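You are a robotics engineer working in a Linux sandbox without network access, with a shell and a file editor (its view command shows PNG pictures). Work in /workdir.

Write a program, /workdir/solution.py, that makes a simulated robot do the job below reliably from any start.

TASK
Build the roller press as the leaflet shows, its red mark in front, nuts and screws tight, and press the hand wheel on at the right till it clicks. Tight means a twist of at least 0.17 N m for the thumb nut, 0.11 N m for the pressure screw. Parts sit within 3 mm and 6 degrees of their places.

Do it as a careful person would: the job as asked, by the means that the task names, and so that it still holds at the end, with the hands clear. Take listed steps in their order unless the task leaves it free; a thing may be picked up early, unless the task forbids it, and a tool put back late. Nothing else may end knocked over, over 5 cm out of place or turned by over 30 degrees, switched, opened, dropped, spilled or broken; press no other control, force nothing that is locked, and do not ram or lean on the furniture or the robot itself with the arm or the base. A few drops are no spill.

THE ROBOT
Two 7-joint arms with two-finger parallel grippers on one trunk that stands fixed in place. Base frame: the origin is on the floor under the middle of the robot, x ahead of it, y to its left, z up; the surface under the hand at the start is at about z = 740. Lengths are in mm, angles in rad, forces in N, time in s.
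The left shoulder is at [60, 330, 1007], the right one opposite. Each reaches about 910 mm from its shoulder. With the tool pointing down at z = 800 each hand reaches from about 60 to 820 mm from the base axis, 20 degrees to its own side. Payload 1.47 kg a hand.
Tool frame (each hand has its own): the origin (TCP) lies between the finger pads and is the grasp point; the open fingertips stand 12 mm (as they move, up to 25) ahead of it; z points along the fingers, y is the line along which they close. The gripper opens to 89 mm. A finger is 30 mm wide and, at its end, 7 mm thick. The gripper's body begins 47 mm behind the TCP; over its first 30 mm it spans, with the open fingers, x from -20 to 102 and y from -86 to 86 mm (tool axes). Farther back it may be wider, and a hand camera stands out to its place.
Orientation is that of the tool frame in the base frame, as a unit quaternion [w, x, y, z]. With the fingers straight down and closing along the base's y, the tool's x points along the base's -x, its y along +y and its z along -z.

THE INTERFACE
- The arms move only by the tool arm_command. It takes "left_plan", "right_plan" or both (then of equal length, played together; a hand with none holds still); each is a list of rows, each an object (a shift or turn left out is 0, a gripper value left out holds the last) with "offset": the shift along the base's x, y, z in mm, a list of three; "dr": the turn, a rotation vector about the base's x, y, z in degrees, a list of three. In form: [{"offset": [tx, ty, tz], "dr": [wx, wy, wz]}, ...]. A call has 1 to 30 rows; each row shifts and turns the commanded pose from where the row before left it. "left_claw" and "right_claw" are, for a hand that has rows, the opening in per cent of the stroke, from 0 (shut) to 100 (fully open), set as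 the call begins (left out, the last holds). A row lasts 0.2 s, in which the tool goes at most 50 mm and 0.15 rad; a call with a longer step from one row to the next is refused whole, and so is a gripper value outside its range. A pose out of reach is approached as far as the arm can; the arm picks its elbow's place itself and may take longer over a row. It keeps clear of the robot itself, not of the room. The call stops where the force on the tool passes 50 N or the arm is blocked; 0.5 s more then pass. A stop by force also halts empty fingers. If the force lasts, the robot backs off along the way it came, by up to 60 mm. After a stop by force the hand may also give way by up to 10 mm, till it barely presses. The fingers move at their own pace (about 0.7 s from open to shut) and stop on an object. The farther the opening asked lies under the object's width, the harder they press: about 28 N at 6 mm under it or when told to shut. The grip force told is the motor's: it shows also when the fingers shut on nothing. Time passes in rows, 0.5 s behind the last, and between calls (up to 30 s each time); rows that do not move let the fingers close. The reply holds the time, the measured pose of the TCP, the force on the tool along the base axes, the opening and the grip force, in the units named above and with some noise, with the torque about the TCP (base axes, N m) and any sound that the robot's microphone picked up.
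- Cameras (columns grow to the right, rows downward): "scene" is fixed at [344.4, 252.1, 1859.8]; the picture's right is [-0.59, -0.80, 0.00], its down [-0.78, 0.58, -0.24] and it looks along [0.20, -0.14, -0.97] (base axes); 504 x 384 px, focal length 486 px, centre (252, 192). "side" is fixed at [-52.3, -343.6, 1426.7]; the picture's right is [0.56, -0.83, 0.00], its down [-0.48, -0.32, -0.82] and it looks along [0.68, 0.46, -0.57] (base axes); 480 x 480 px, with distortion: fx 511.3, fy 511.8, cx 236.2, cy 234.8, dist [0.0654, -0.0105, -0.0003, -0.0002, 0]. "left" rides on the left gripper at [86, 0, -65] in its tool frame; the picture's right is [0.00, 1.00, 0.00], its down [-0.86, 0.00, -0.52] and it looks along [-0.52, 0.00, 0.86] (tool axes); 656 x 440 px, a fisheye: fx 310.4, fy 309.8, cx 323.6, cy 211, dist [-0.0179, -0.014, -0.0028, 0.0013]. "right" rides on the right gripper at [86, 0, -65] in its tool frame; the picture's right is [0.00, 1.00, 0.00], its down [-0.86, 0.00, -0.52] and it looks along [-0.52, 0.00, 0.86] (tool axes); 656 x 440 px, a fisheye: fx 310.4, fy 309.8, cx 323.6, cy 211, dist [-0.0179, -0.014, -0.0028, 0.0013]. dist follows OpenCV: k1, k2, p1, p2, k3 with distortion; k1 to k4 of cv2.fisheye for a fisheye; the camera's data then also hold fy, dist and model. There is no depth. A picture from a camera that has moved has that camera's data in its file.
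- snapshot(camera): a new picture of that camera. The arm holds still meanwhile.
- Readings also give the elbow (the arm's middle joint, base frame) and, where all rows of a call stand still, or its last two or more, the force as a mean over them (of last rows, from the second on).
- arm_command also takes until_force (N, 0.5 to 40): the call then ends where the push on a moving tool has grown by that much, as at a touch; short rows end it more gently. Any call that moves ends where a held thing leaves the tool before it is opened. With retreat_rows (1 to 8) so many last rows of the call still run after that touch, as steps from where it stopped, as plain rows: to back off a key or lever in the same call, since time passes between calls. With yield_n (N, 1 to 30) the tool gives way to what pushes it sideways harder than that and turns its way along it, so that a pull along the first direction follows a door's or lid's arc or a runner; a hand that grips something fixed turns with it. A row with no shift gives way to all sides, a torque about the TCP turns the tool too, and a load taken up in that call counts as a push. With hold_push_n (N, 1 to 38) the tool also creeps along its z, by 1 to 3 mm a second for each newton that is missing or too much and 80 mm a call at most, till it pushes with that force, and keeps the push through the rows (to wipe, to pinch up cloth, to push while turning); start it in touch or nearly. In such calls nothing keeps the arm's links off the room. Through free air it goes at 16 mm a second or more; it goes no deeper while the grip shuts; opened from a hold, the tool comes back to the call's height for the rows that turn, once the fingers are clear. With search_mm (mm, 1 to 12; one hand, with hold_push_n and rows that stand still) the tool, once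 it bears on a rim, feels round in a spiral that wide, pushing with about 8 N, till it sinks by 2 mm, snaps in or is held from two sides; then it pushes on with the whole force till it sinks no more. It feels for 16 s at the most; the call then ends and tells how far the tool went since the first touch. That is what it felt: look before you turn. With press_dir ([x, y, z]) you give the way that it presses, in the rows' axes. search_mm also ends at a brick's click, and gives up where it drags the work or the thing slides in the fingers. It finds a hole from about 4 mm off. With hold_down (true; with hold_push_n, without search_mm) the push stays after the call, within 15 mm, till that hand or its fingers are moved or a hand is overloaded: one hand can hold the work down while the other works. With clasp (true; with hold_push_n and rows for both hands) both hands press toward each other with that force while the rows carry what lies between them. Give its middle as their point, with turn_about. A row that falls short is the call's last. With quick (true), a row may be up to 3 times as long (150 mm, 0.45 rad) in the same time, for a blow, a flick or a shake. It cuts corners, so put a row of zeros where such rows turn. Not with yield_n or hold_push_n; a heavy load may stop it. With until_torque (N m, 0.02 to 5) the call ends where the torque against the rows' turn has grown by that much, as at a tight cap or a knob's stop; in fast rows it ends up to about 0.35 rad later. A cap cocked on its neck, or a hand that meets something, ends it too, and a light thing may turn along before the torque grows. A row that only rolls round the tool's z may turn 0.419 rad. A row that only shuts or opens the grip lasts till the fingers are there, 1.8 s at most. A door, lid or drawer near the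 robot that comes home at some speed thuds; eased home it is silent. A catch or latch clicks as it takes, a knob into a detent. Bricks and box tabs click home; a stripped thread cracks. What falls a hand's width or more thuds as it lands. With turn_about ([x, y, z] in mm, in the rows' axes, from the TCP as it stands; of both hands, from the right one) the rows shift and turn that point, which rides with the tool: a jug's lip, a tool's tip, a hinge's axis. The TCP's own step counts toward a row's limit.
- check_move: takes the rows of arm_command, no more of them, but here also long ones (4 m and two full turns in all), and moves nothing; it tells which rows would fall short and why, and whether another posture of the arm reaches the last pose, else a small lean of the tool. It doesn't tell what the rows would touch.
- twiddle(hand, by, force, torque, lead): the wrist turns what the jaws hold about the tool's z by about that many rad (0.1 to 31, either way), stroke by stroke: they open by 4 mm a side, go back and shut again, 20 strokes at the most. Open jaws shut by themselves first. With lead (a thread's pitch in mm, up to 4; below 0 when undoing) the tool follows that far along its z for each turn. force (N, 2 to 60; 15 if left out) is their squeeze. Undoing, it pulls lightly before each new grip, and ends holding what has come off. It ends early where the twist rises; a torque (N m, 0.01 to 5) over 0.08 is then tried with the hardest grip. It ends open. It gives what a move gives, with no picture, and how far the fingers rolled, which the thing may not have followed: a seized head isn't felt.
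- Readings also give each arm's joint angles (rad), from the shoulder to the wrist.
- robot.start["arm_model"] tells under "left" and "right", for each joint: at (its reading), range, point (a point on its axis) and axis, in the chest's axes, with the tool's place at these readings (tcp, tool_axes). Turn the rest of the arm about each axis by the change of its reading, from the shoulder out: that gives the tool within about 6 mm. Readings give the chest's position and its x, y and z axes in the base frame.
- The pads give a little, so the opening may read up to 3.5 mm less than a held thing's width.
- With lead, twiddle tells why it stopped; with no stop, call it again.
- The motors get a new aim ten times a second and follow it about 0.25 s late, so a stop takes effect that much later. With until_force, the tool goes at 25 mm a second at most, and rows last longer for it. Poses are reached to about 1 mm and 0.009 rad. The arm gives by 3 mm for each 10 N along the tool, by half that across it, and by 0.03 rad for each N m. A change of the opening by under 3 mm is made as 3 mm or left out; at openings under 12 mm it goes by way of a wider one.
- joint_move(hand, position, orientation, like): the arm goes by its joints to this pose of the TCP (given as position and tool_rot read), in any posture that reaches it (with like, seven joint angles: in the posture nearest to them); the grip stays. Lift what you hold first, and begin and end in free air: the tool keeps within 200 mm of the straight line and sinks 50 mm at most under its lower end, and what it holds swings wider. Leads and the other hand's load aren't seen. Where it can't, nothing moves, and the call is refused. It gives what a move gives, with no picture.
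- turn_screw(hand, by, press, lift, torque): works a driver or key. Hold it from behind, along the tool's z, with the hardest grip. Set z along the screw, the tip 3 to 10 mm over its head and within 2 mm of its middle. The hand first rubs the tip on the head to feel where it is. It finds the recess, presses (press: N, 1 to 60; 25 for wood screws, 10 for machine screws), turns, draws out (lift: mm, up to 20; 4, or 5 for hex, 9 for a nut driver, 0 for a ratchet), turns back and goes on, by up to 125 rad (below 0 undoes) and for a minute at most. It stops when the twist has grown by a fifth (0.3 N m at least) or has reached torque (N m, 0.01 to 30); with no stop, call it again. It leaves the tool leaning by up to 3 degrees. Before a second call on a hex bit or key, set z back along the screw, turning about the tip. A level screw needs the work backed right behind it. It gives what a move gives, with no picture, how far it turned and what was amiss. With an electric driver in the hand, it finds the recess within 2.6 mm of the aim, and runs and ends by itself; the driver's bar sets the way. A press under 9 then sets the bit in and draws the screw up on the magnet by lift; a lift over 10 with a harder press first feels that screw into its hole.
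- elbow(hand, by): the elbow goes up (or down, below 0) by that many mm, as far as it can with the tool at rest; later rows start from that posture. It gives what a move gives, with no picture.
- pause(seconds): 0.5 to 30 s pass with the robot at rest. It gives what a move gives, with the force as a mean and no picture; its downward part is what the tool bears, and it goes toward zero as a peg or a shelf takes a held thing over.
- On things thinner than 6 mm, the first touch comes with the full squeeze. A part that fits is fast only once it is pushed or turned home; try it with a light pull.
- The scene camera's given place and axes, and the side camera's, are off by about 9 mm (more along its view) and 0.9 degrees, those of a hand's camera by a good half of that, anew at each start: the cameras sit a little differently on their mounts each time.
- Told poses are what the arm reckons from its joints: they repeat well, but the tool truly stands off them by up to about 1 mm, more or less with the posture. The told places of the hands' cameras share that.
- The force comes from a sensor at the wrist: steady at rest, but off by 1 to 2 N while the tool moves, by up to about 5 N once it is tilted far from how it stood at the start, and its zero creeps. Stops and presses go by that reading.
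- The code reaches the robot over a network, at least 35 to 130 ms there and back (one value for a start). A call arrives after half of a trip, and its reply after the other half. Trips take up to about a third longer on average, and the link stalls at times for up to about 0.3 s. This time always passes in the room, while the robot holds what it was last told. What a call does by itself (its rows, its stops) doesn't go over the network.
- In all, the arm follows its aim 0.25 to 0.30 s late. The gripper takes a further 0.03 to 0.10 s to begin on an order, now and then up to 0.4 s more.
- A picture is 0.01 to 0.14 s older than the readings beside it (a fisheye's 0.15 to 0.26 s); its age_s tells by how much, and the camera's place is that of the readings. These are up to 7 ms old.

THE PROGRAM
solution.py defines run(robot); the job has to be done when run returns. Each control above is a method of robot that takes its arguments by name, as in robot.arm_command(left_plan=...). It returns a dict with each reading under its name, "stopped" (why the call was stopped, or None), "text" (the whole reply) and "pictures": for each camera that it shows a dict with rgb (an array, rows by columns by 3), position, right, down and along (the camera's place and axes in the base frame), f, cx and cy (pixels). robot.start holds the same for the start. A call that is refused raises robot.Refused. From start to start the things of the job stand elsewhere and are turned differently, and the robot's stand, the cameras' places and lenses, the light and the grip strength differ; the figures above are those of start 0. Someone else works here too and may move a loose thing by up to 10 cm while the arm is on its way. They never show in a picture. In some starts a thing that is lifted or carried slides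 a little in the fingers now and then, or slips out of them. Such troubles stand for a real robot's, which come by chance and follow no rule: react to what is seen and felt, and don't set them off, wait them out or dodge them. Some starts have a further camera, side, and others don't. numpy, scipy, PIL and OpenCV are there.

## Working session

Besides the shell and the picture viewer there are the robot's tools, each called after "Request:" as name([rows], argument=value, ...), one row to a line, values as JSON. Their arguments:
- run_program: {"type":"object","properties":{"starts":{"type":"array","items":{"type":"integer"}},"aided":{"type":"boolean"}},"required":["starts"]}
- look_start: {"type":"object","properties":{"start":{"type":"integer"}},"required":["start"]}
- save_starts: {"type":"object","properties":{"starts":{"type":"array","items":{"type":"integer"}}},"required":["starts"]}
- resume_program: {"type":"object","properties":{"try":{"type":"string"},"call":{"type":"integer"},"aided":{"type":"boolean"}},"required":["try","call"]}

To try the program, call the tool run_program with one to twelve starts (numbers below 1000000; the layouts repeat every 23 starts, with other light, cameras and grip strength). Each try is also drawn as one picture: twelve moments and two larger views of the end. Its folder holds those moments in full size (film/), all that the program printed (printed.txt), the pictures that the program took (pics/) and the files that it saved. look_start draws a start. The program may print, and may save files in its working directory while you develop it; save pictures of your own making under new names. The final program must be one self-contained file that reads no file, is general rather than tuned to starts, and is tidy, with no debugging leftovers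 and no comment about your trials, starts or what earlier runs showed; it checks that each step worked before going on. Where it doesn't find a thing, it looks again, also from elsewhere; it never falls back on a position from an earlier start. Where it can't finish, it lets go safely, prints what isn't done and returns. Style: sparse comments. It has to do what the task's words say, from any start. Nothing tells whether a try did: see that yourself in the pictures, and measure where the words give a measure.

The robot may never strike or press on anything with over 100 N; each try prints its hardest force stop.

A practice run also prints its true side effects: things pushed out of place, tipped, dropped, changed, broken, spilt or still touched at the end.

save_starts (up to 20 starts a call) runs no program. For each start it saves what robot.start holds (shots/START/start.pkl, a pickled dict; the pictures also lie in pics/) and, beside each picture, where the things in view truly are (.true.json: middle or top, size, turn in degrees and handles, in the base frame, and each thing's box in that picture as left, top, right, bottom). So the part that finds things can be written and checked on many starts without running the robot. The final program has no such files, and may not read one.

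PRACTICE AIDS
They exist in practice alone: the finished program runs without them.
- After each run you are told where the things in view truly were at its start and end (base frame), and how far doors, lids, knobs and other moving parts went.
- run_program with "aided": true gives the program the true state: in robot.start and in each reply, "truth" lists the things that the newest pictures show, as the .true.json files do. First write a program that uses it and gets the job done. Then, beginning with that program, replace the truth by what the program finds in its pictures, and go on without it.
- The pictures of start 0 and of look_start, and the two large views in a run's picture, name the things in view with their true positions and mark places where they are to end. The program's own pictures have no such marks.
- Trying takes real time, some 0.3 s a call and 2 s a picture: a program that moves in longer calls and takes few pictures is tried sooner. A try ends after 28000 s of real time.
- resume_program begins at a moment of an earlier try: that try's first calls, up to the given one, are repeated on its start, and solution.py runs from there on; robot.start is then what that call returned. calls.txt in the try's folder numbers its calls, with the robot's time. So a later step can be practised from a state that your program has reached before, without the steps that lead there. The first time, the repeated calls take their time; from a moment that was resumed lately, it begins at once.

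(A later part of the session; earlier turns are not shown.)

```bash
cd /workdir/dev; cat p3_vision.py p5_arm.py
```

```text
# ---------------------------------------------------------------- pictures and model fitting

MOUNT = pose([86.4, 0, -64.9], np.array([[0, 1, 0], unit([-0.856, 0, -0.517]), unit([-0.517, 0, 0.856])]).T)
LEVEL, LOOSE = (6, 6, 0.1, 0.05, 0.05, 8), (6, 6, 4, 6, 6, 8)


class View:
    """One picture of a hand's camera."""

    def __init__(self, picture, arm, gripper):
        self.data, self.rgb, self.arm, self.gripper = picture, picture["rgb"], arm, gripper
        u, _, vt = np.linalg.svd(np.array([picture["right"], picture["down"], picture["along"]]).T)
        self.tool = self.told = pose(picture["position"], u @ vt) @ inv(MOUNT)
        self.smooth = cv2.GaussianBlur(self.rgb.astype(np.float32), (0, 0), 0.7)
        self.colours, self.edges = {}, {}

    @property
    def camera(self):
        return self.tool @ self.arm.mount

    @property
    def eye(self):
        return self.camera[:3, 3]

    def pixels(self, Q):
        p, r = self.data, np.hypot(Q[..., 0], Q[..., 1]) + 1e-9
        t = np.minimum(np.arctan2(r, Q[..., 2]), 1.4)
        return Q[..., :2] * (t * self.stretch(t) / r)[..., None] * [p["f"], p["fy"]] + [p["cx"], p["cy"]]

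    def stretch(self, t):
        k, t2 = self.data["dist"], t * t
        return 1 + t2 * (k[0] + t2 * (k[1] + t2 * (k[2] + t2 * k[3])))

    def project(self, P):
        return self.pixels(apply(inv(self.camera), P))

    def rays(self, uv):
        p = self.data
        q = (uv - [p["cx"], p["cy"]]) / [p["f"], p["fy"]]
        t = r = np.linalg.norm(q, axis=-1, keepdims=True) + 1e-9
        for _ in range(8):
            t = r / self.stretch(t)
        return np.concatenate([q / r * np.sin(t), np.cos(t)], -1) @ self.camera[:3, :3].T

    def inside(self, uv, margin=4):
        h, w = self.rgb.shape[:2]
        u, v = uv[..., 0], uv[..., 1]
        return (np.minimum(np.minimum(u, w - 1 - u), np.minimum(v, h - 1 - v)) > margin) & (
            np.hypot(u - self.data["cx"], v - self.data["cy"]) < 318 - margin)

    def faces(self, part):
        return dist(self.eye, part.centre) < 470 and self.inside(self.project(part.centre), -part.shape.radius)

    def sample(self, uv, image=None):
        image = self.smooth if image is None else image
        grid = np.asarray(uv, np.float32).reshape(-1, 2)
        n = len(grid)
        grid = np.vstack([grid, np.zeros((-n % 1024 + 1024, 2), np.float32)]).reshape(-1, 1024, 2)
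        values = cv2.remap(image, grid, None, cv2.INTER_LINEAR, borderMode=cv2.BORDER_REPLICATE)
        return values.reshape(-1, *image.shape[2:])[:n].reshape(*uv.shape[:-1], *image.shape[2:])

    def clear(self, P, others=()):
        """Which points lie in the picture with neither the fingers nor other parts before them."""
        seen = self.inside(self.project(P))
        for shape, T in [(p.shape, p.pose) for p in others] + [(self.gripper, self.tool)]:
            if seen.any():
                back = inv(T)
                seen[seen] = ~shape.hides(apply(back, self.eye), apply(back, P[seen]))
        return seen

    def outline(self, shape, T, others=()):
        """The visible edge points of a shape: in its own frame, in pixels, and their normals in the picture."""
        local, tangent = shape.outline(apply(inv(T), self.eye))
        seen = self.clear(apply(T, local), others)
        local, tangent = local[seen], tangent[seen]
        uv = self.project(apply(T, local))
        d = self.project(apply(T, local + 0.1 * tangent)) - uv
        length = np.linalg.norm(d, axis=1)
        keep = length > 0.3 * np.median(length) if len(d) else np.zeros(0, bool)
        return local[keep], uv[keep], unit(d[keep])[:, ::-1] * [1, -1]

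    def edges_near(self, uv, normal, reach):
        """For each point, how far along its normal the most telling edge lies, and that edge's weight."""
        s = np.arange(-reach - 1.5, reach + 1.6, 0.5)
        along = normal[:, ::-1] * [1, -1]
        line = uv[:, None] + s[:, None] * normal[:, None]
        left, middle, right = (self.sample(line + k * along[:, None]) for k in (-1, 0, 1))
        profile = (left + middle + right) / 3
        across = np.linalg.norm(profile[:, 2:] - profile[:, :-2], axis=2)
        lengthwise = np.linalg.norm(right - left, axis=2)[:, 1:-1] / 2
        strength = across / (np.linalg.norm(profile[:, 1:-1], axis=2) * 0.02 + 1.6)
        a, b, c = across[:, :-2], across[:, 1:-1], across[:, 2:]
        weight = np.clip(strength[:, 1:-1] - 0.7, 0, None)
        weight = weight / (weight + 1.5) * ((b >= a) & (b > c) & (b > 1.6 * lengthwise[:, 1:-1]))
        offset = s[2:-2] + 0.25 * np.clip((a - c) / np.minimum(a - 2 * b + c, -1e-6), -1, 1)
        best = np.argmax(weight * np.exp(-0.5 * (offset / (0.6 * reach)) ** 2), 1)
        rows = np.arange(len(uv))
        return offset[rows, best], weight[rows, best]

    def tint(self):
        """Logarithms of red and of blue over green, and of green."""
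        r, g, b = np.log(self.smooth + 4).transpose(2, 0, 1)
        return np.dstack([r - g, b - g, g])

    def silhouette(self, shape, T):
        mask = np.zeros(self.rgb.shape[:2], np.uint8)
        for hull in np.split((16 * self.project(apply(T, shape.skin))).astype(np.int32), shape.cuts):
            cv2.fillConvexPoly(mask, cv2.convexHull(hull), 1, shift=4)
        return mask

    def fingers(self):
        return self.silhouette(self.gripper, self.tool)

    def covered(self, parts):
        mask = np.zeros_like(self.fingers)
        for part in parts:
            if self.inside(self.project(part.centre), -part.shape.radius):
                mask |= self.silhouette(part.shape, part.pose)
        return cv2.dilate(mask, np.ones((5, 5))) > 0

    def coloured(self, kind):
        """How well each pixel has one of the kind's colours, told against that of the board, and not the table's."""
        if kind not in self.colours:
            def near(middle, spread):
                off = (self.tint - np.float32(middle)) / np.float32(spread)
                return np.exp(-np.einsum("ijk,ijk->ij", off, off) ** 2 / 16)
            best = np.max([near(self.arm.wood + c[:3], c[3:]) for c in kind.colours], 0)
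            self.colours = {kind: best * (1 - near(self.arm.table, [0.03, 0.05, 0.35]))}
        return self.colours[kind]

    def ridges(self, blur):
        """Edges as vectors at twice their direction's angle."""
        if blur not in self.edges:
            gx, gy = (cv2.Sobel(self.smooth, cv2.CV_32F, *order) / 8 for order in ((1, 0), (0, 1)))
            field = np.dstack([np.sum(gx * gx - gy * gy, 2), np.sum(2 * gx * gy, 2)])
            floor = (np.linalg.norm(self.smooth, axis=2) * 0.02 + 1.6) ** 2
            field /= (np.linalg.norm(field, axis=2) + 4 * floor)[..., None]
            self.edges = {blur: cv2.GaussianBlur(field, (0, 0), blur) * min(1 + 0.5 * blur, 2.5)}
        return self.edges[blur]

    def best_shift(self, part, reach):
        """How well, by colour and edges, the part's image fits when shifted by up to reach pixels, and that shift."""
        _, uv, normal = self.outline(part.shape, part.pose)
        body = self.silhouette(part.shape, part.pose)
        if len(uv) < 10 or not body.any():
            return 0.0, np.zeros(2)
        x, y, w, h = cv2.boundingRect(body)
        blur = int(np.clip(max(w, h) / 35, 1, 4))
        pad = 3 + blur
        body = np.pad(body[y:y + h, x:x + w], pad)
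        band = cv2.dilate(body, np.ones((2 * pad + 1,) * 2, np.uint8)) - body
        kernel = np.zeros((*body.shape, 3), np.float32)
        kernel[..., 0] = 0.6 * body / body.sum() - 0.3 * band / band.sum()
        u, v = np.clip(np.round(uv).astype(int) - [x - pad, y - pad], 0, np.array(body.shape[::-1]) - 1).T
        np.add.at(kernel[..., 1:], (v, u), np.c_[normal[:, 0] ** 2 - normal[:, 1] ** 2, 2 * normal.prod(1)] / len(uv))
        move = np.float32([[1, 0, pad + reach - x], [0, 1, pad + reach - y]])
        size = (body.shape[1] + 2 * reach, body.shape[0] + 2 * reach)
        window = np.dstack([cv2.warpAffine(a, move, size, flags=cv2.INTER_NEAREST) for a in (self.coloured(part.kind), self.ridges(blur))])
        window, kernel = (cv2.resize(a, None, fx=1 / blur, fy=1 / blur, interpolation=cv2.INTER_AREA) for a in (window, kernel))
        _, score, _, at = cv2.minMaxLoc(cv2.matchTemplate(window, kernel, cv2.TM_CCORR))
        return score * blur ** 2, np.array(at, float) * blur - reach


class Match:
    """The edge points of a part paired with the edges found near them in one view, in the frame T that it moves with."""

    def __init__(self, view, part, others, T):
        self.view, self.part = view, part
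        local, _, self.normal = view.outline(part.shape, part.pose, [o for o in others if o is not part])
        self.local = apply(inv(T) @ part.pose, local)

    def seek(self, T, reach):
        uv = self.view.project(apply(T, self.local))
        self.offset, self.weight = self.view.edges_near(uv, self.normal, reach)
        self.target = uv + self.offset[:, None] * self.normal
        return self

    def rows(self, T, scale):
        """Weighted misses in pixels, and their rates for a step of the frame and for one of the camera."""
        camera = self.view.camera
        P = apply(T, self.local)
        Q = apply(inv(camera), P)
        uv = self.view.pixels(Q)
        miss = np.sum((self.target - uv) * self.normal, 1)
        g = np.stack([np.sum((self.view.pixels(Q + 0.01 * e) - uv) * self.normal, 1) for e in np.eye(3)], 1) * 100
        w = 0.5 * np.sqrt(self.weight) * np.clip(1 - (miss / scale) ** 2, 0, None)
        g = g @ camera[:3, :3].T * w[:, None]
        return miss * w, np.c_[g, np.cross(P - T[:3, 3], g)], -np.c_[g, np.cross(P - camera[:3, 3], g)]

    def agreeing(self):
        return float(np.sum(np.minimum(1, 2.5 * self.weight) * np.exp(-0.5 * (self.offset / 0.9) ** 2)))


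def matches_of(views, parts, others, T=None):
    found = [Match(v, p, others, p.pose if T is None else T) for v in views for p in parts if v.faces(p)]
    return [m for m in found if len(m.local) > 5]


def both(R):
    return np.kron(np.eye(2), R[:3, :3])


def prior_rows(T, expected, spread, axes=SAME):
    W = np.diag(1 / np.r_[spread[:3], np.radians(spread[3:])]) @ both(axes).T
    return W @ np.r_[expected[:3, 3] - T[:3, 3], rotvec(expected, T)], W


def agreement(views, parts, others=()):
    """The share of the parts' visible edges that the pictures show, and how many edge points are visible."""
    found = [m.seek(m.part.pose, 2) for m in matches_of(views, parts, [*parts, *others])]
    count = sum(len(m.local) for m in found)
    return sum(m.agreeing() for m in found) / max(count, 1), count


def fit(views, parts, spread, others=(), reaches=(6, 4, 3, 2, 2), axes=SAME, expected=None):
    """Moves parts as one until their edges lie on those of the pictures, and gives their agreement.
    spread: how far (mm, degrees; about axes) the first part's middle may lie from where it is expected."""
    middle = shift(*parts[0].shape.centre)
    T = parts[0].pose @ middle
    expected, links = T if expected is None else expected @ middle, [inv(T) @ p.pose for p in parts]
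    for i, reach in enumerate(reaches):
        if i % 2 == 0:
            found = matches_of(views, parts, [*parts, *others], T)
        for m in found:
            m.seek(T, reach)
        for scale in (2.0, 1.2, 0.9):
            rows = [m.rows(T, scale * reach) for m in found] + [prior_rows(T, expected, spread, axes)]
            r, J = np.concatenate([r[0] for r in rows]), np.vstack([r[1] for r in rows])
            T = stepped(T, np.linalg.solve(J.T @ J, J.T @ r))
        for p, link in zip(parts, links):
            p.pose = T @ link
    return agreement(views, parts, others)


def adjust(views, parts, reaches):
    """Fits the cameras' mounts and the places of resting parts to all views together. A reach of None pairs whole outlines."""
    arms = list({v.arm: None for v in views})
    blocks = {thing: np.arange(6 * i, 6 * i + 6) for i, thing in enumerate([*parts, *views, *arms])}
    first = {p: p.pose for p in parts}
    for reach in reaches:
        found = [m.seek(m.part.pose, reach or 2) for m in matches_of(views, parts, parts)]
        if not reach:
            for m in found:
                score, by = m.view.best_shift(m.part, 32)
                m.target = m.view.project(apply(m.part.pose, m.local)) + by
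                m.weight = np.full(len(m.local), max(score - 0.4, 0))
        for scale in (2.0, 1.2, 0.9) if reach else (60, 40, 20, 12, 8):
            H, g = np.zeros((6 * len(blocks),) * 2), np.zeros(6 * len(blocks))
            terms = [([p], *prior_rows(p.pose, first[p], (20, 20, 0.2, 0.2, 0.2, 10) if p.level else LOOSE)) for p in parts]
            terms += [([v], *prior_rows(v.tool, v.told, (0.4, 0.4, 0.4, 0.06, 0.06, 0.06))) for v in views]
            terms += [([a], *prior_rows(a.mount, MOUNT, (4, 4, 9, 0.5, 0.5, 0.5), MOUNT)) for a in arms]
            for m in found:
                v = m.view
                r, of_part, of_camera = m.rows(m.part.pose, scale * (reach or 1))
                of_tool = of_camera + np.c_[np.zeros((len(r), 3)), np.cross(v.eye - v.tool[:3, 3], of_camera[:, :3])]
                terms.append(([m.part, v, v.arm], r, np.c_[of_part, of_tool, of_camera @ both(v.tool)]))
            for things, r, J in terms:
                at = np.concatenate([blocks[t] for t in things])
                H[np.ix_(at, at)] += J.T @ J
                g[at] += J.T @ r
            step = np.linalg.solve(H, g)
            for things, name in ((parts, "pose"), (views, "tool"), (arms, "mount")):
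                for t in things:
                    setattr(t, name, stepped(getattr(t, name), step[blocks[t]]))


def finger_reach(width):
    """How far the fingertips stand ahead of the TCP."""
    return float(np.interp(width, [0, 20, 30, 45, 60, 76, 89], [24.9, 24.9, 24.6, 23.3, 20.9, 16.7, 12]))


@functools.lru_cache(None)
def hand_shape(width, opened=None, grown=0):
    """The gripper in its tool frame, with the room that the fingers sweep up to a wider opening."""
    solids = [Prism([(-20, -47), (30, -47), (31, -80), (37, -160), (-37, -160), (-25, -80)], 1, -54, 54),
              Cylinder(42, 2, -300, -150), box((-60, -20), (-19, 19), (-124, -80)), box((30, 90), (-8, 8), (-130, -88))]
    if not grown:
        solids.append(box((76, 114), (-16, 16), (-102, -60)))
    g = grown
    for w in {width, opened or width}:
        h, tip = w / 2, finger_reach(w)
        finger = [(h - g, tip + g), (h + 7 + g, tip + g), (h + 7 + g, tip - 12), (h - g, tip - 12)]
        root = [(h - g, tip - 10 + g), (h + 13 + g, tip - 10 + g), (h + 16 + g, tip - 42), (h - g, tip - 42)]
        link = [(h + 2 - g, tip - 38), (h + 18 + g, tip - 36), (60 + 0.6 * h + g, tip - 63), (52, -80), (12, -60)]
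        for side in (-1, 1):
            solids += [Prism(np.array(o) * [side, 1], 0, -15.5 - g, 15.5 + g) for o in (finger, root, link)]
    return Shape(solids, step=8)


def swing_and_yaw(T):
    """An orientation as a lean (rotation vector) after a yaw (degrees) of the upright tool."""
    axis = np.cross(-Z, T[:3, 2])
    swing = unit(axis) * np.radians(angle(-Z, T[:3, 2]))
    return swing, yaw_of(Rotation.from_rotvec(-swing).as_matrix() @ (T @ DOWN)[:3, :3])


def between(A, B, step, yawing=None):
    """Poses on the straight way from A to B; yawing picks the way round."""
    (swing_a, yaw_a), (swing_b, yaw_b) = swing_and_yaw(A), swing_and_yaw(B)
    yaw = wrap(yaw_b - yaw_a) if yawing is None else yawing + wrap(yaw_b - yaw_a - yawing)
    turning = dist(swing_a, swing_b) + np.radians(abs(yaw))
    n = int(max(dist(A[:3, 3], B[:3, 3]) / step, turning / np.clip(step / 200, 0.03, 0.13))) + 1
    return [stepped(pose(A[:3, 3] + s * (B - A)[:3, 3], turn(Z, yaw_a + s * yaw) @ DOWN),
                    np.r_[0, 0, 0, swing_a + s * (swing_b - swing_a)]) for s in np.arange(1, n + 1) / n]


class Trouble(Exception):
    """A step did not go as planned. lost: a part whose place is no longer known."""

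    def __init__(self, what, lost=None):
        super().__init__(what)
        self.lost = lost


class Arm:
    def __init__(self, robot, side):
        start = robot.start
        self.robot, self.side, self.mount = robot, side, MOUNT
        self.kinematics = Kinematics(start["arm_model"][side], pose(start["chest position"], np.array(start["chest axes"]).T))
        self.held = self.hold = self.held_width = self.taken_from = self.wood = self.table = None
        self.bias = np.zeros(3)
        self.read(start)

    def read(self, reply, aim=None):
        """Takes in a reply. The joints move in small steps, so the tool may stand a little off its aim."""
        own = {key[len(self.side) + 1:]: value for key, value in reply.items() if key.startswith(self.side + "_")}
        self.pose = pose(own["position"] + self.bias, Rotation.from_quat(np.roll(own["tool_rot"], -1)).as_matrix())
        self.aim = self.pose if aim is None else stepped(self.pose, np.r_[
            np.clip((aim - self.pose)[:3, 3], -0.7, 0.7), np.clip(rotvec(aim, self.pose), -0.004, 0.004)])
        self.width, self.joints = own["width"], np.array(own["joint angles"])
        self.force, self.moment = np.array(own.get("mean force", own["contact_force"])), np.array(own["moment"])
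        self.stopped, self.text = reply.get("stopped"), reply.get("text", "")
        self.carry_along()
        if self.held and self.width < self.held_width - 4:
            part, self.held, self.aim = self.held, None, self.pose
            raise Trouble(f"the {part.kind.name} slipped out of the fingers", part)

    def call(self, control, **arguments):
        try:
            return getattr(self.robot, control)(**arguments)
        except self.robot.Refused as refusal:
            raise Trouble(f"{control} was refused: {refusal}")

    def carry_along(self):
        if self.held:
            self.held.pose = self.pose @ self.hold

    def follow(self, poses, rest=0, opening=None, **options):
        """Moves through the poses, a row each, and stands for some rows. False if the arm was stopped or fell short."""
        rows = [{"offset": (B - A)[:3, 3].tolist(), "dr": np.degrees(rotvec(B, A)).tolist()}
                for A, B in zip([self.aim, *poses], poses)] + [{}] * rest
        goal = poses[-1] if poses else self.aim
        if opening is not None:
            options[self.side + "_claw"] = float(np.clip(opening / 0.887, 0, 100))
        for first in range(0, len(rows), 30):
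            self.read(self.call("arm_command", **{self.side + "_plan": rows[first:first + 30]}, **options), goal)
            if self.stopped:
                self.aim = self.pose
                return False
        return dist(goal[:3, 3], self.pose[:3, 3]) < 4 and np.linalg.norm(rotvec(goal, self.pose)) < 0.04

    def move(self, T, step=30, **options):
        return self.follow(between(self.aim, T, step), **options)

    def shift(self, by, step=30, **options):
        return self.move(moved(self.aim, by), step, **options)

    def place(self, T):
        """Moves to a near pose and trims off what the joints' steps leave over."""
        self.move(T, 10)
        for _ in range(3):
            miss = (T - self.pose)[:3, 3]
            if np.linalg.norm(miss[:2]) < 0.4:
                break
            self.shift(0.8 * miss)

    def advance(self, way, length, step, force, **options):
        """Goes along way by length or till it is held up, and gives how much is left. A brush in passing does not end it."""
        end = self.pose[:3, 3] @ way + length
        for _ in range(5):
            if self.shift(way * length, step, until_force=force, **options) and not self.stopped:
                return 0.0
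            before, length = length, end - self.pose[:3, 3] @ way
            if length < 0.6 or before - length < 0.6:
                break
        return length

    def grip(self, opening):
        self.follow([], 1, opening)

    def press(self, way, force, rows=2, **options):
        self.follow([], rows, hold_push_n=force, press_dir=list(way), **options)
        self.aim = self.pose

    def ease(self):
        """Gives way to what pushes the tool, until it barely presses."""
        for _ in range(8):
            self.aim = self.pose
            if np.linalg.norm(self.force) < 4.5:
                return
            self.shift(self.force / 3, rest=2)

    def twiddle(self, by, **options):
        self.read(self.call("twiddle", hand=self.side, by=by, **options))

    def swing_to(self, T):
        q = self.kinematics.solve(T)
        self.read(self.call("joint_move", hand=self.side, position=T[:3, 3].tolist(), **({} if q is None else {"like": q.tolist()}),
                            orientation=np.roll(Rotation.from_matrix(T[:3, :3]).as_quat(), 1).tolist()))

    def yawing_to(self, T):
        """About how far the tool has to yaw to T for its last joint to stay in range."""
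        q = self.kinematics.solve(T)
        if q is None:
            return None
        change = q - self.joints
        return float(np.degrees(change[0] + change[2] - change[6]) * self.kinematics.axes[0, 2])

    def look(self):
        picture = self.call("snapshot", camera=self.side)["pictures"][self.side]
        view = View(picture, self, hand_shape(round(self.width), grown=1.5))
        change = (view.tool - self.pose)[:3, 3]
        self.bias, self.aim, self.pose = self.bias + change, moved(self.aim, change), view.tool
        self.carry_along()
        return view

    def viewing(self, point, distance, yaw, lean):
        """The tool pose from which the camera has the point in the clear part of its picture."""
        R = turn(Z, yaw) @ turn(Y, lean) @ DOWN
        return moved(R, point - apply(R @ self.mount, distance * unit([0, -0.15, 1])))
```

```bash
cd /workdir/dev; cat p6_find.py p8_bench.py
```

```text
# ---------------------------------------------------------------- finding things

GRID = np.stack(np.meshgrid(np.arange(250, 1100, 4.0), np.arange(-700, 900, 4.0), indexing="ij"), -1)


def on_level(view, uv, z):
    rays = view.rays(uv)
    return view.eye + rays * ((z - view.eye[2]) / np.minimum(rays[..., 2:], -0.05))


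def from_above(view, image, z):
    """An image laid out on the level z over GRID; nan where the view does not show it well."""
    P = np.dstack([GRID, np.full(GRID.shape[:2], z)])
    uv = view.project(P)
    free = view.sample(uv, view.fingers) == 0
    good = view.inside(uv) & free & (np.linalg.norm(P - view.eye, axis=2) < 1.5 * (view.eye[2] - z) + 30)
    values = view.sample(uv, image)
    values[~good] = np.nan
    return values


def find_board(views):
    """Learns the colours of board and table in each camera. Gives the board's frame and its half sides."""
    votes, seen = np.zeros(GRID.shape[:2]), np.zeros(GRID.shape[:2])
    for arm in {v.arm for v in views}:
        maps = np.array([from_above(v, v.tint, BOARD) for v in views if v.arm is arm])
        tints = maps[np.isfinite(maps[..., 0])]
        warm = tints[(abs(tints[:, 0] - 0.18) < 0.18) & (abs(tints[:, 1] + 0.42) < 0.25)]
        arm.wood = np.median(warm[warm[:, 2] > np.percentile(warm[:, 2], 30)], 0)
        off = tints - arm.wood
        arm.table = np.median(tints[np.all(abs(off - [-0.23, 0.25, -0.4]) < [0.07, 0.12, 0.4], 1)], 0)
        votes += np.all(abs(maps - arm.wood) < [0.08, 0.16, 0.7], -1).sum(0)
        seen += np.isfinite(maps[..., 0]).sum(0)
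    wood = ndimage.binary_opening(votes > 0.4 * seen + 0.01, iterations=2)
    labels, _ = ndimage.label(ndimage.binary_dilation(wood, iterations=5))
    cells = GRID[wood & (labels == np.bincount(labels[wood]).argmax())]
    (x, y), sides, degrees = cv2.minAreaRect(cells.astype(np.float32))
    yaw = wrap(degrees, 90)
    return flat(x, y, BOARD, yaw), np.array(sides)[::1 if abs(wrap(degrees - yaw, 180)) < 45 else -1] / 2


def colour_share(views, part, others):
    hits = total = 0
    for view in views:
        if view.faces(part):
            v, u = np.nonzero(view.silhouette(part.shape, part.pose))
            uv = np.c_[u, v][::max(1, len(u) // 150)]
            points = view.eye + view.rays(uv) * (dist(view.eye, part.centre) - 0.3 * part.shape.radius)
            u, v = uv[view.clear(points, [o for o in others if o is not part])].T
            hits, total = hits + view.coloured(part.kind)[v, u].sum(), total + len(u)
    return hits / max(total, 1)


def settle(part, views, others, reaches=(4, 3, 2, 2)):
    """Refines a resting part's pose, as lying flat unless the pictures tell otherwise, and rates it."""
    share, _ = fit(views, [part], LEVEL, others, reaches)
    if len([v for v in views if v.faces(part)]) > 1 and share > 0.2:
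        free = Part(part.kind, part.pose)
        free_share, _ = fit(views, [free], LOOSE, [o for o in others if o is not part], (8, 6, 4, 3, 2, 2))
        if free_share > share + 0.08:
            share, part.pose, part.level = free_share, free.pose, False
    part.quality = share * min(1, 0.2 + 1.3 * colour_share(views, part, others))
    return part


def lying(kind, rest, spot, yaw, level=BOARD):
    return flat(*spot, level, yaw) @ shift(*-apply(rest, kind.shape.centre)[:2]) @ rest


def guesses(kind, view, spot, reach, keep, level=BOARD):
    """The best fitting ways for a part to lie near a spot."""
    found = []
    for rest in kind.rests:
        tried = []
        for yaw in np.arange(0, kind.period(rest), 7.5 if kind.shape.radius > 40 else 15):
            part = Part(kind, lying(kind, rest, spot, yaw, level))
            if not view.inside(view.project(part.centre), -30):
                continue
            score, by = view.best_shift(part, int(reach * view.data["f"] / dist(view.eye, part.centre)) + 2)
            part.pose = moved(part.pose, on_level(view, view.project(part.centre) + by, part.centre[2]) - part.centre)
            tried.append((score, part))
        scores = np.array([t[0] for t in tried])
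        found += [t for t, s, a, b in zip(tried, scores, np.roll(scores, 1), np.roll(scores, -1)) if s >= max(a, b)]
    found.sort(key=lambda t: -t[0])
    return [part for score, part in found[:keep] if score > max(0.25, 0.65 * found[0][0])]


def overlap(a, b):
    return dist(a.centre, b.centre) < a.shape.radius + b.shape.radius and min(
        p.shape.depth(apply(inv(p.pose) @ q.pose, np.vstack([q.shape.skin, q.shape.core]))).min()
        for p, q in ((a, b), (b, a))) < -2


def clearest(views, point, radius, others):
    ring = ring_points(point, 2, radius, radius / 2)[0]
    return max(views, key=lambda v: v.clear(ring, others).mean() * (v.eye[2] - point[2]) / dist(v.eye, point) ** 1.5)


def levelled(part):
    """The part laid flat on the board, or on rails, in the way that is nearest to how it lies."""
    rest = min(part.kind.rests, key=lambda R: angle(nearest_up(part, R), Z) + abs(BOARD + apply(R, part.shape.centre)[2] - part.centre[2]))
    up = nearest_up(part, rest)
    R = turn(np.cross(up, Z), angle(up, Z)) @ part.pose
    return pose([*part.centre[:2], BOARD + apply(rest, part.shape.centre)[2]], R) @ shift(*-part.shape.centre)


def nearest_up(part, rest):
    """Where the direction points now that is up when the part lies in that way."""
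    kind = part.kind
    if kind.round_axis is None:
        return max(((part.pose @ twin)[:3, :3] @ rest[2, :3] for twin in kind.twins), key=lambda up: up[2])
    axis, rise = part.pose[:3, kind.round_axis], rest[2, kind.round_axis]
    across = unit(Z - axis * axis[2]) * np.sqrt(max(1 - rise ** 2, 0))
    return max((across + rise * (part.pose @ twin)[:3, kind.round_axis] for twin in kind.twins), key=lambda up: up[2])


def hunt(kind, count, views, known, area, alone=False, level=BOARD):
    """Finds up to count further parts of a kind in an area of GRID. alone: each is fitted in its clearest view only."""
    if count < 1:
        return []
    z = level + apply(kind.rests[0], kind.shape.centre)[2] * (0.2 if kind is BASE else 1)
    maps = [from_above(v, np.where(v.covered(known), np.nan, v.coloured(kind)), z) for v in views]
    evidence = np.nansum(maps, 0) / (np.isfinite(maps).sum(0) + 0.7)
    evidence = ndimage.gaussian_filter(evidence * area, kind.shape.radius / 12)
    reach, found, pool = 10 + 0.35 * kind.shape.radius, [], []
    for _ in range(count + 5):
        if evidence.max() < 0.03:
            break
        spot = GRID.reshape(-1, 2)[evidence.argmax()]
        evidence[np.linalg.norm(GRID - spot, axis=2) < reach] = 0
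        view = clearest(views, np.r_[spot, z], kind.shape.radius, known)
        for part in guesses(kind, view, spot, reach, 8 if kind is BEARING else 4, level):
            fit([view], [part], LEVEL, known, (7, 5, 3))
            pool.append(settle(part, [view] if alone else views, known + found))
        best = max(pool, key=lambda p: p.quality, default=None)
        if best and best.quality > kind.sure and not any(overlap(best, p) for p in known + found):
            found.append(best)
            near = np.linalg.norm(GRID - best.centre[:2], axis=2) < kind.shape.radius + 20
            evidence[near] *= best.shape.depth(apply(inv(best.pose), np.insert(GRID[near], 2, z, 1))) > 12
        pool = [p for p in pool if not any(overlap(p, o) for o in known + found)]
        if len(found) == count:
            return found
    for part in sorted(pool, key=lambda p: -p.quality):
        if len(found) < count and part.quality > 0.6 * kind.sure and not any(overlap(part, p) for p in found):
            found.append(part)
    return found


def find_stands(screws, views, known):
    """The little stands of the screws: under those that stand, and near those that lie."""
    stands = []
    for screw in screws:
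        if screw.pose[2, 2] > 0.9:
            stands.append(Part(STAND, shift(*screw.pose[:2, 3], BOARD)))
            continue
        found = []
        for spot in screw.centre[:2] + list(itertools.product(range(-60, 61, 20), repeat=2)):
            view = clearest(views, np.r_[spot, BOARD + 10], 9, known)
            for stand in guesses(STAND, view, spot, 12, 1):
                share, _ = fit(views, [stand], LEVEL, known, (4, 3, 2, 2))
                if share > 0.35 and not any(overlap(stand, p) for p in known if p is not screw):
                    found.append((share, stand))
        stands += [max(found, key=lambda f: f[0])[1]] if found else []
    return stands


def follow_up(view, parts, spread, others, reach):
    """Fits parts that may lie up to about reach pixels from where they are expected."""
    first = [p.pose for p in parts]
    share, _ = fit([view], parts, spread, others)
    if share < 0.6:
        trials = [Part(p.kind, T) for p, T in zip(parts, first)]
        centre = trials[0].centre
        by = on_level(view, view.project(centre) + view.best_shift(trials[0], reach)[1], centre[2]) - centre
        for trial in trials:
            trial.pose = moved(trial.pose, by)
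        other_share, _ = fit([view], trials, spread, [o for o in others if o not in parts])
        if other_share > share + 0.05:
            share = other_share
            for part, trial in zip(parts, trials):
                part.pose = trial.pose
    return share


def within(frame, half, margin=0):
    """The cells of GRID in a rectangle."""
    return np.all(abs((GRID - frame[:2, 3]) @ frame[:2, :2]) < np.add(half, margin), -1)


def face_mark(base, views):
    """Turns the base's frame so that its mark lies on the red."""
    mark = np.array([(-85, y, 14) for y in range(-18, 19, 6)])

    def redness(T):
        P = apply(T, mark)
        return sum((v.sample(v.project(P), v.coloured(BRIDGE)) * v.clear(P)).sum() for v in views)

    base.pose = max(base.pose, base.pose @ HALF_TURN, key=redness)


# ---------------------------------------------------------------- keeping track of the table

SURVEY = {"left": [((630, 470), 330, 200, 20), ((630, 150), 330, 165, 22), ((600, 130), 290, 50, 5), ((600, 380), 290, 280, 5),
                   ((560, 480), 300, 110, 15)],
          "right": [((630, -250), 320, 170, 20), ((630, -40), 320, 200, 22), ((600, -130), 280, 310, 5), ((600, -200), 280, 80, 5)]}
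PARKED = {"left": flat(400, 480, 1020, 200) @ DOWN, "right": flat(400, -480, 1020, 160) @ DOWN}


class Bench:
    """The two arms, and what is known of the things before them."""

    def __init__(self, robot):
        self.arms = [Arm(robot, side) for side in ("left", "right")]
        self.parts, self.fixed, self.base, self.busy = [], [], None, None
        self.board = self.half = None

    def others(self, *parts):
        return [p for p in self.parts if p not in parts]

    def loose(self, kind):
        return [p for p in self.parts if p.kind is kind and p.seat is None]

    def missing(self, kind):
        return kind.count - sum(p.kind is kind for p in self.parts)

    def press(self):
        return [self.base] + [p for p in self.parts if p.seat is not None]

    def room(self, arm, T, opening=None):
        obstacles = self.others(arm.held) + self.fixed
        gap = clearance(hand_shape(round(arm.width), opening and round(opening)), T, obstacles)
        return min(gap, clearance(arm.held.shape, T @ arm.hold, obstacles)) if arm.held else gap

    def travel(self, arm, T, opening=None, alone=True):
        """Brings the tool to T: up, across as low as is safe, and down. The other arm makes way, unless it is to stay."""
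        if alone and self.busy not in (None, arm):
            self.travel(self.busy, PARKED[self.busy.side], alone=False)
        self.busy = arm
        step, yawing, kinematics = 30 if arm.held else 45, arm.yawing_to(T), arm.kinematics

        def raised(P, z):
            P = moved(P, Z * max(z - P[2, 3], 0))
            for _ in range(25):
                q = kinematics.solve(P)
                if q is not None and q[3] > 0.66:
                    break
                P = moved(P, 6 * unit((kinematics.shoulder - P[:3, 3]) * [1, 1, 0]))
            return P

        for z in np.arange(min(arm.aim[2, 3], T[2, 3], 1090), 1100, 15):
            A, B = raised(arm.aim, z), raised(T, z)
            across = between(A, B, step, yawing)
            if all(self.room(arm, P, opening) > 18 for P in [A, *across]):
                break
        if opening is not None and abs(opening - arm.width) > 2 and self.room(arm, arm.aim, opening) < 18:
            arm.move(A)
        if not arm.follow(between(arm.aim, A, 30) + [A] + across + [B] + between(B, T, 25), 1, opening):
            if arm.stopped:
                raise Trouble(f"the {arm.side} arm was stopped on its way: {arm.stopped}")
            arm.swing_to(B)
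            if not arm.move(T, rest=1):
                raise Trouble(f"the {arm.side} arm did not get where it was sent")

    def park(self):
        for arm in sorted(self.arms, key=lambda a: a is not self.busy):
            self.travel(arm, PARKED[arm.side], alone=False)
        self.busy = None

    def overview(self, aside=0):
        views = []
        for arm in self.arms:
            for (x, y), distance, yaw, lean in SURVEY[arm.side]:
                self.travel(arm, arm.viewing(np.array([x - aside, y, BOARD]), distance, yaw + aside / 2, lean), 89)
                views.append(arm.look())
        return views

    def look_around(self, point, distance=250):
        """Views of a place from up to three sides."""
        def poses(arm):
            found = {}
            for yaw, more, lean in itertools.product(range(0, 360, 20), (0, 40, 80), (10, 25)):
                T = arm.viewing(np.asarray(point), distance + more, yaw, lean)
                if yaw not in found and arm.kinematics.room(arm.kinematics.solve(T)) > 0.2 and self.room(arm, T, 89) > 22:
                    found[yaw] = T
            return found

        arm, found = max(((arm, poses(arm)) for arm in self.arms), key=lambda o: len(o[1]) + 2 * (o[0] is self.busy))
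        yaws = max(itertools.combinations(found, min(3, len(found))),
                   key=lambda c: min([abs(wrap(a - b)) for a, b in itertools.combinations(c, 2)], default=0))
        views = []
        for T in sorted((found[yaw] for yaw in yaws), key=lambda T: arm.kinematics.solve(T)[6]):
            self.travel(arm, T, 89)
            views.append(arm.look())
        return views

    def survey(self):
        """Looks over the table, learns how the cameras sit, and finds the parts."""
        for arm in self.arms[::-1]:
            arm.swing_to(PARKED[arm.side])
        self.parts, self.fixed, views, large = [], [], self.overview(), []
        area = within(*find_board(views), -4)
        for kind in (BASE, CHEEK, DRIVE, ROLLER, RUNNER):
            large += hunt(kind, kind.count, views, large, area, alone=True)
        adjust(views, large, (None, 5, 3, 3, 2))
        self.board, self.half = find_board(views)
        for margin, kind in itertools.product((-4, 40), KINDS):
            self.parts += hunt(kind, self.missing(kind), views, self.parts, within(self.board, self.half, margin))
        adjust(views, self.parts, (4, 3, 2, 2))
        for part in self.parts:
            part.pose, part.level = levelled(part), True
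            settle(part, views, self.parts)
        if self.missing(BASE):
            raise Trouble("the base was not found")
        self.base = self.loose(BASE)[0]
        face_mark(self.base, views)
        self.fixed = surroundings(self.board, self.half, views, self.parts) + find_stands(self.loose(SCREW), views, self.parts)

    def find_press(self, views, without=None):
        press = [p for p in self.press() if p is not without]
        share, count = fit(views, press, (3, 3, 0.4, 0.1, 0.1, 2), self.parts, expected=levelled(self.base))
        self.move_press(self.base.pose)
        return share, count

    def move_press(self, T):
        self.base.pose = T
        for part in self.press()[1:]:
            part.pose = T @ part.seat

    def update(self, views, sure):
        """Forgets the loose parts that the views show to be gone, and seeks all that are missing."""
        area, before = within(self.board, self.half, 110), self.base.pose
        share, count = self.find_press(views)
        if count < 400 or share < 0.4:
            self.move_press(before)
        if count >= 400 and share < 0.4:
            for base in hunt(BASE, 1, views, self.others(*self.press()), area):
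                face_mark(base, views)
                self.move_press(base.pose)
                if self.find_press(views)[0] < share + 0.1:
                    self.move_press(before)
        for part in self.others(*self.press()):
            trial = Part(part.kind, part.pose)
            share, count = fit(views, [trial], LEVEL, self.others(part), (4, 3, 2, 2))
            if count > 3 * part.shape.radius:
                if share * min(1, 0.2 + 1.3 * colour_share(views, trial, self.others(part))) < 0.3:
                    self.parts.remove(part)
                elif share > 0.55:
                    part.pose = trial.pose
        on_press = within(self.base.pose, (95, 85), 10)
        levels = [(BOARD, area), (TABLE, area & ~within(self.board, self.half, -10)), (BOARD + 14, on_press), (BOARD + 63.6, on_press)]
        for kind in KINDS[1:]:
            found = [p for level, cells in levels for p in hunt(kind, self.missing(kind), views, self.parts, cells, level=level)]
            for part in sorted(found, key=lambda p: -p.quality):
                if self.missing(kind) and part.quality > sure and not any(overlap(part, p) for p in self.parts):
                    self.parts.append(part)

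    def search(self, kind):
        """Looks over the whole table for a part that is missing."""
        for aside in (0, 50, -30):
            self.update(self.overview(aside), 0.4)
            if self.loose(kind):
                return
        raise Trouble(f"no {kind.name} was found")
```

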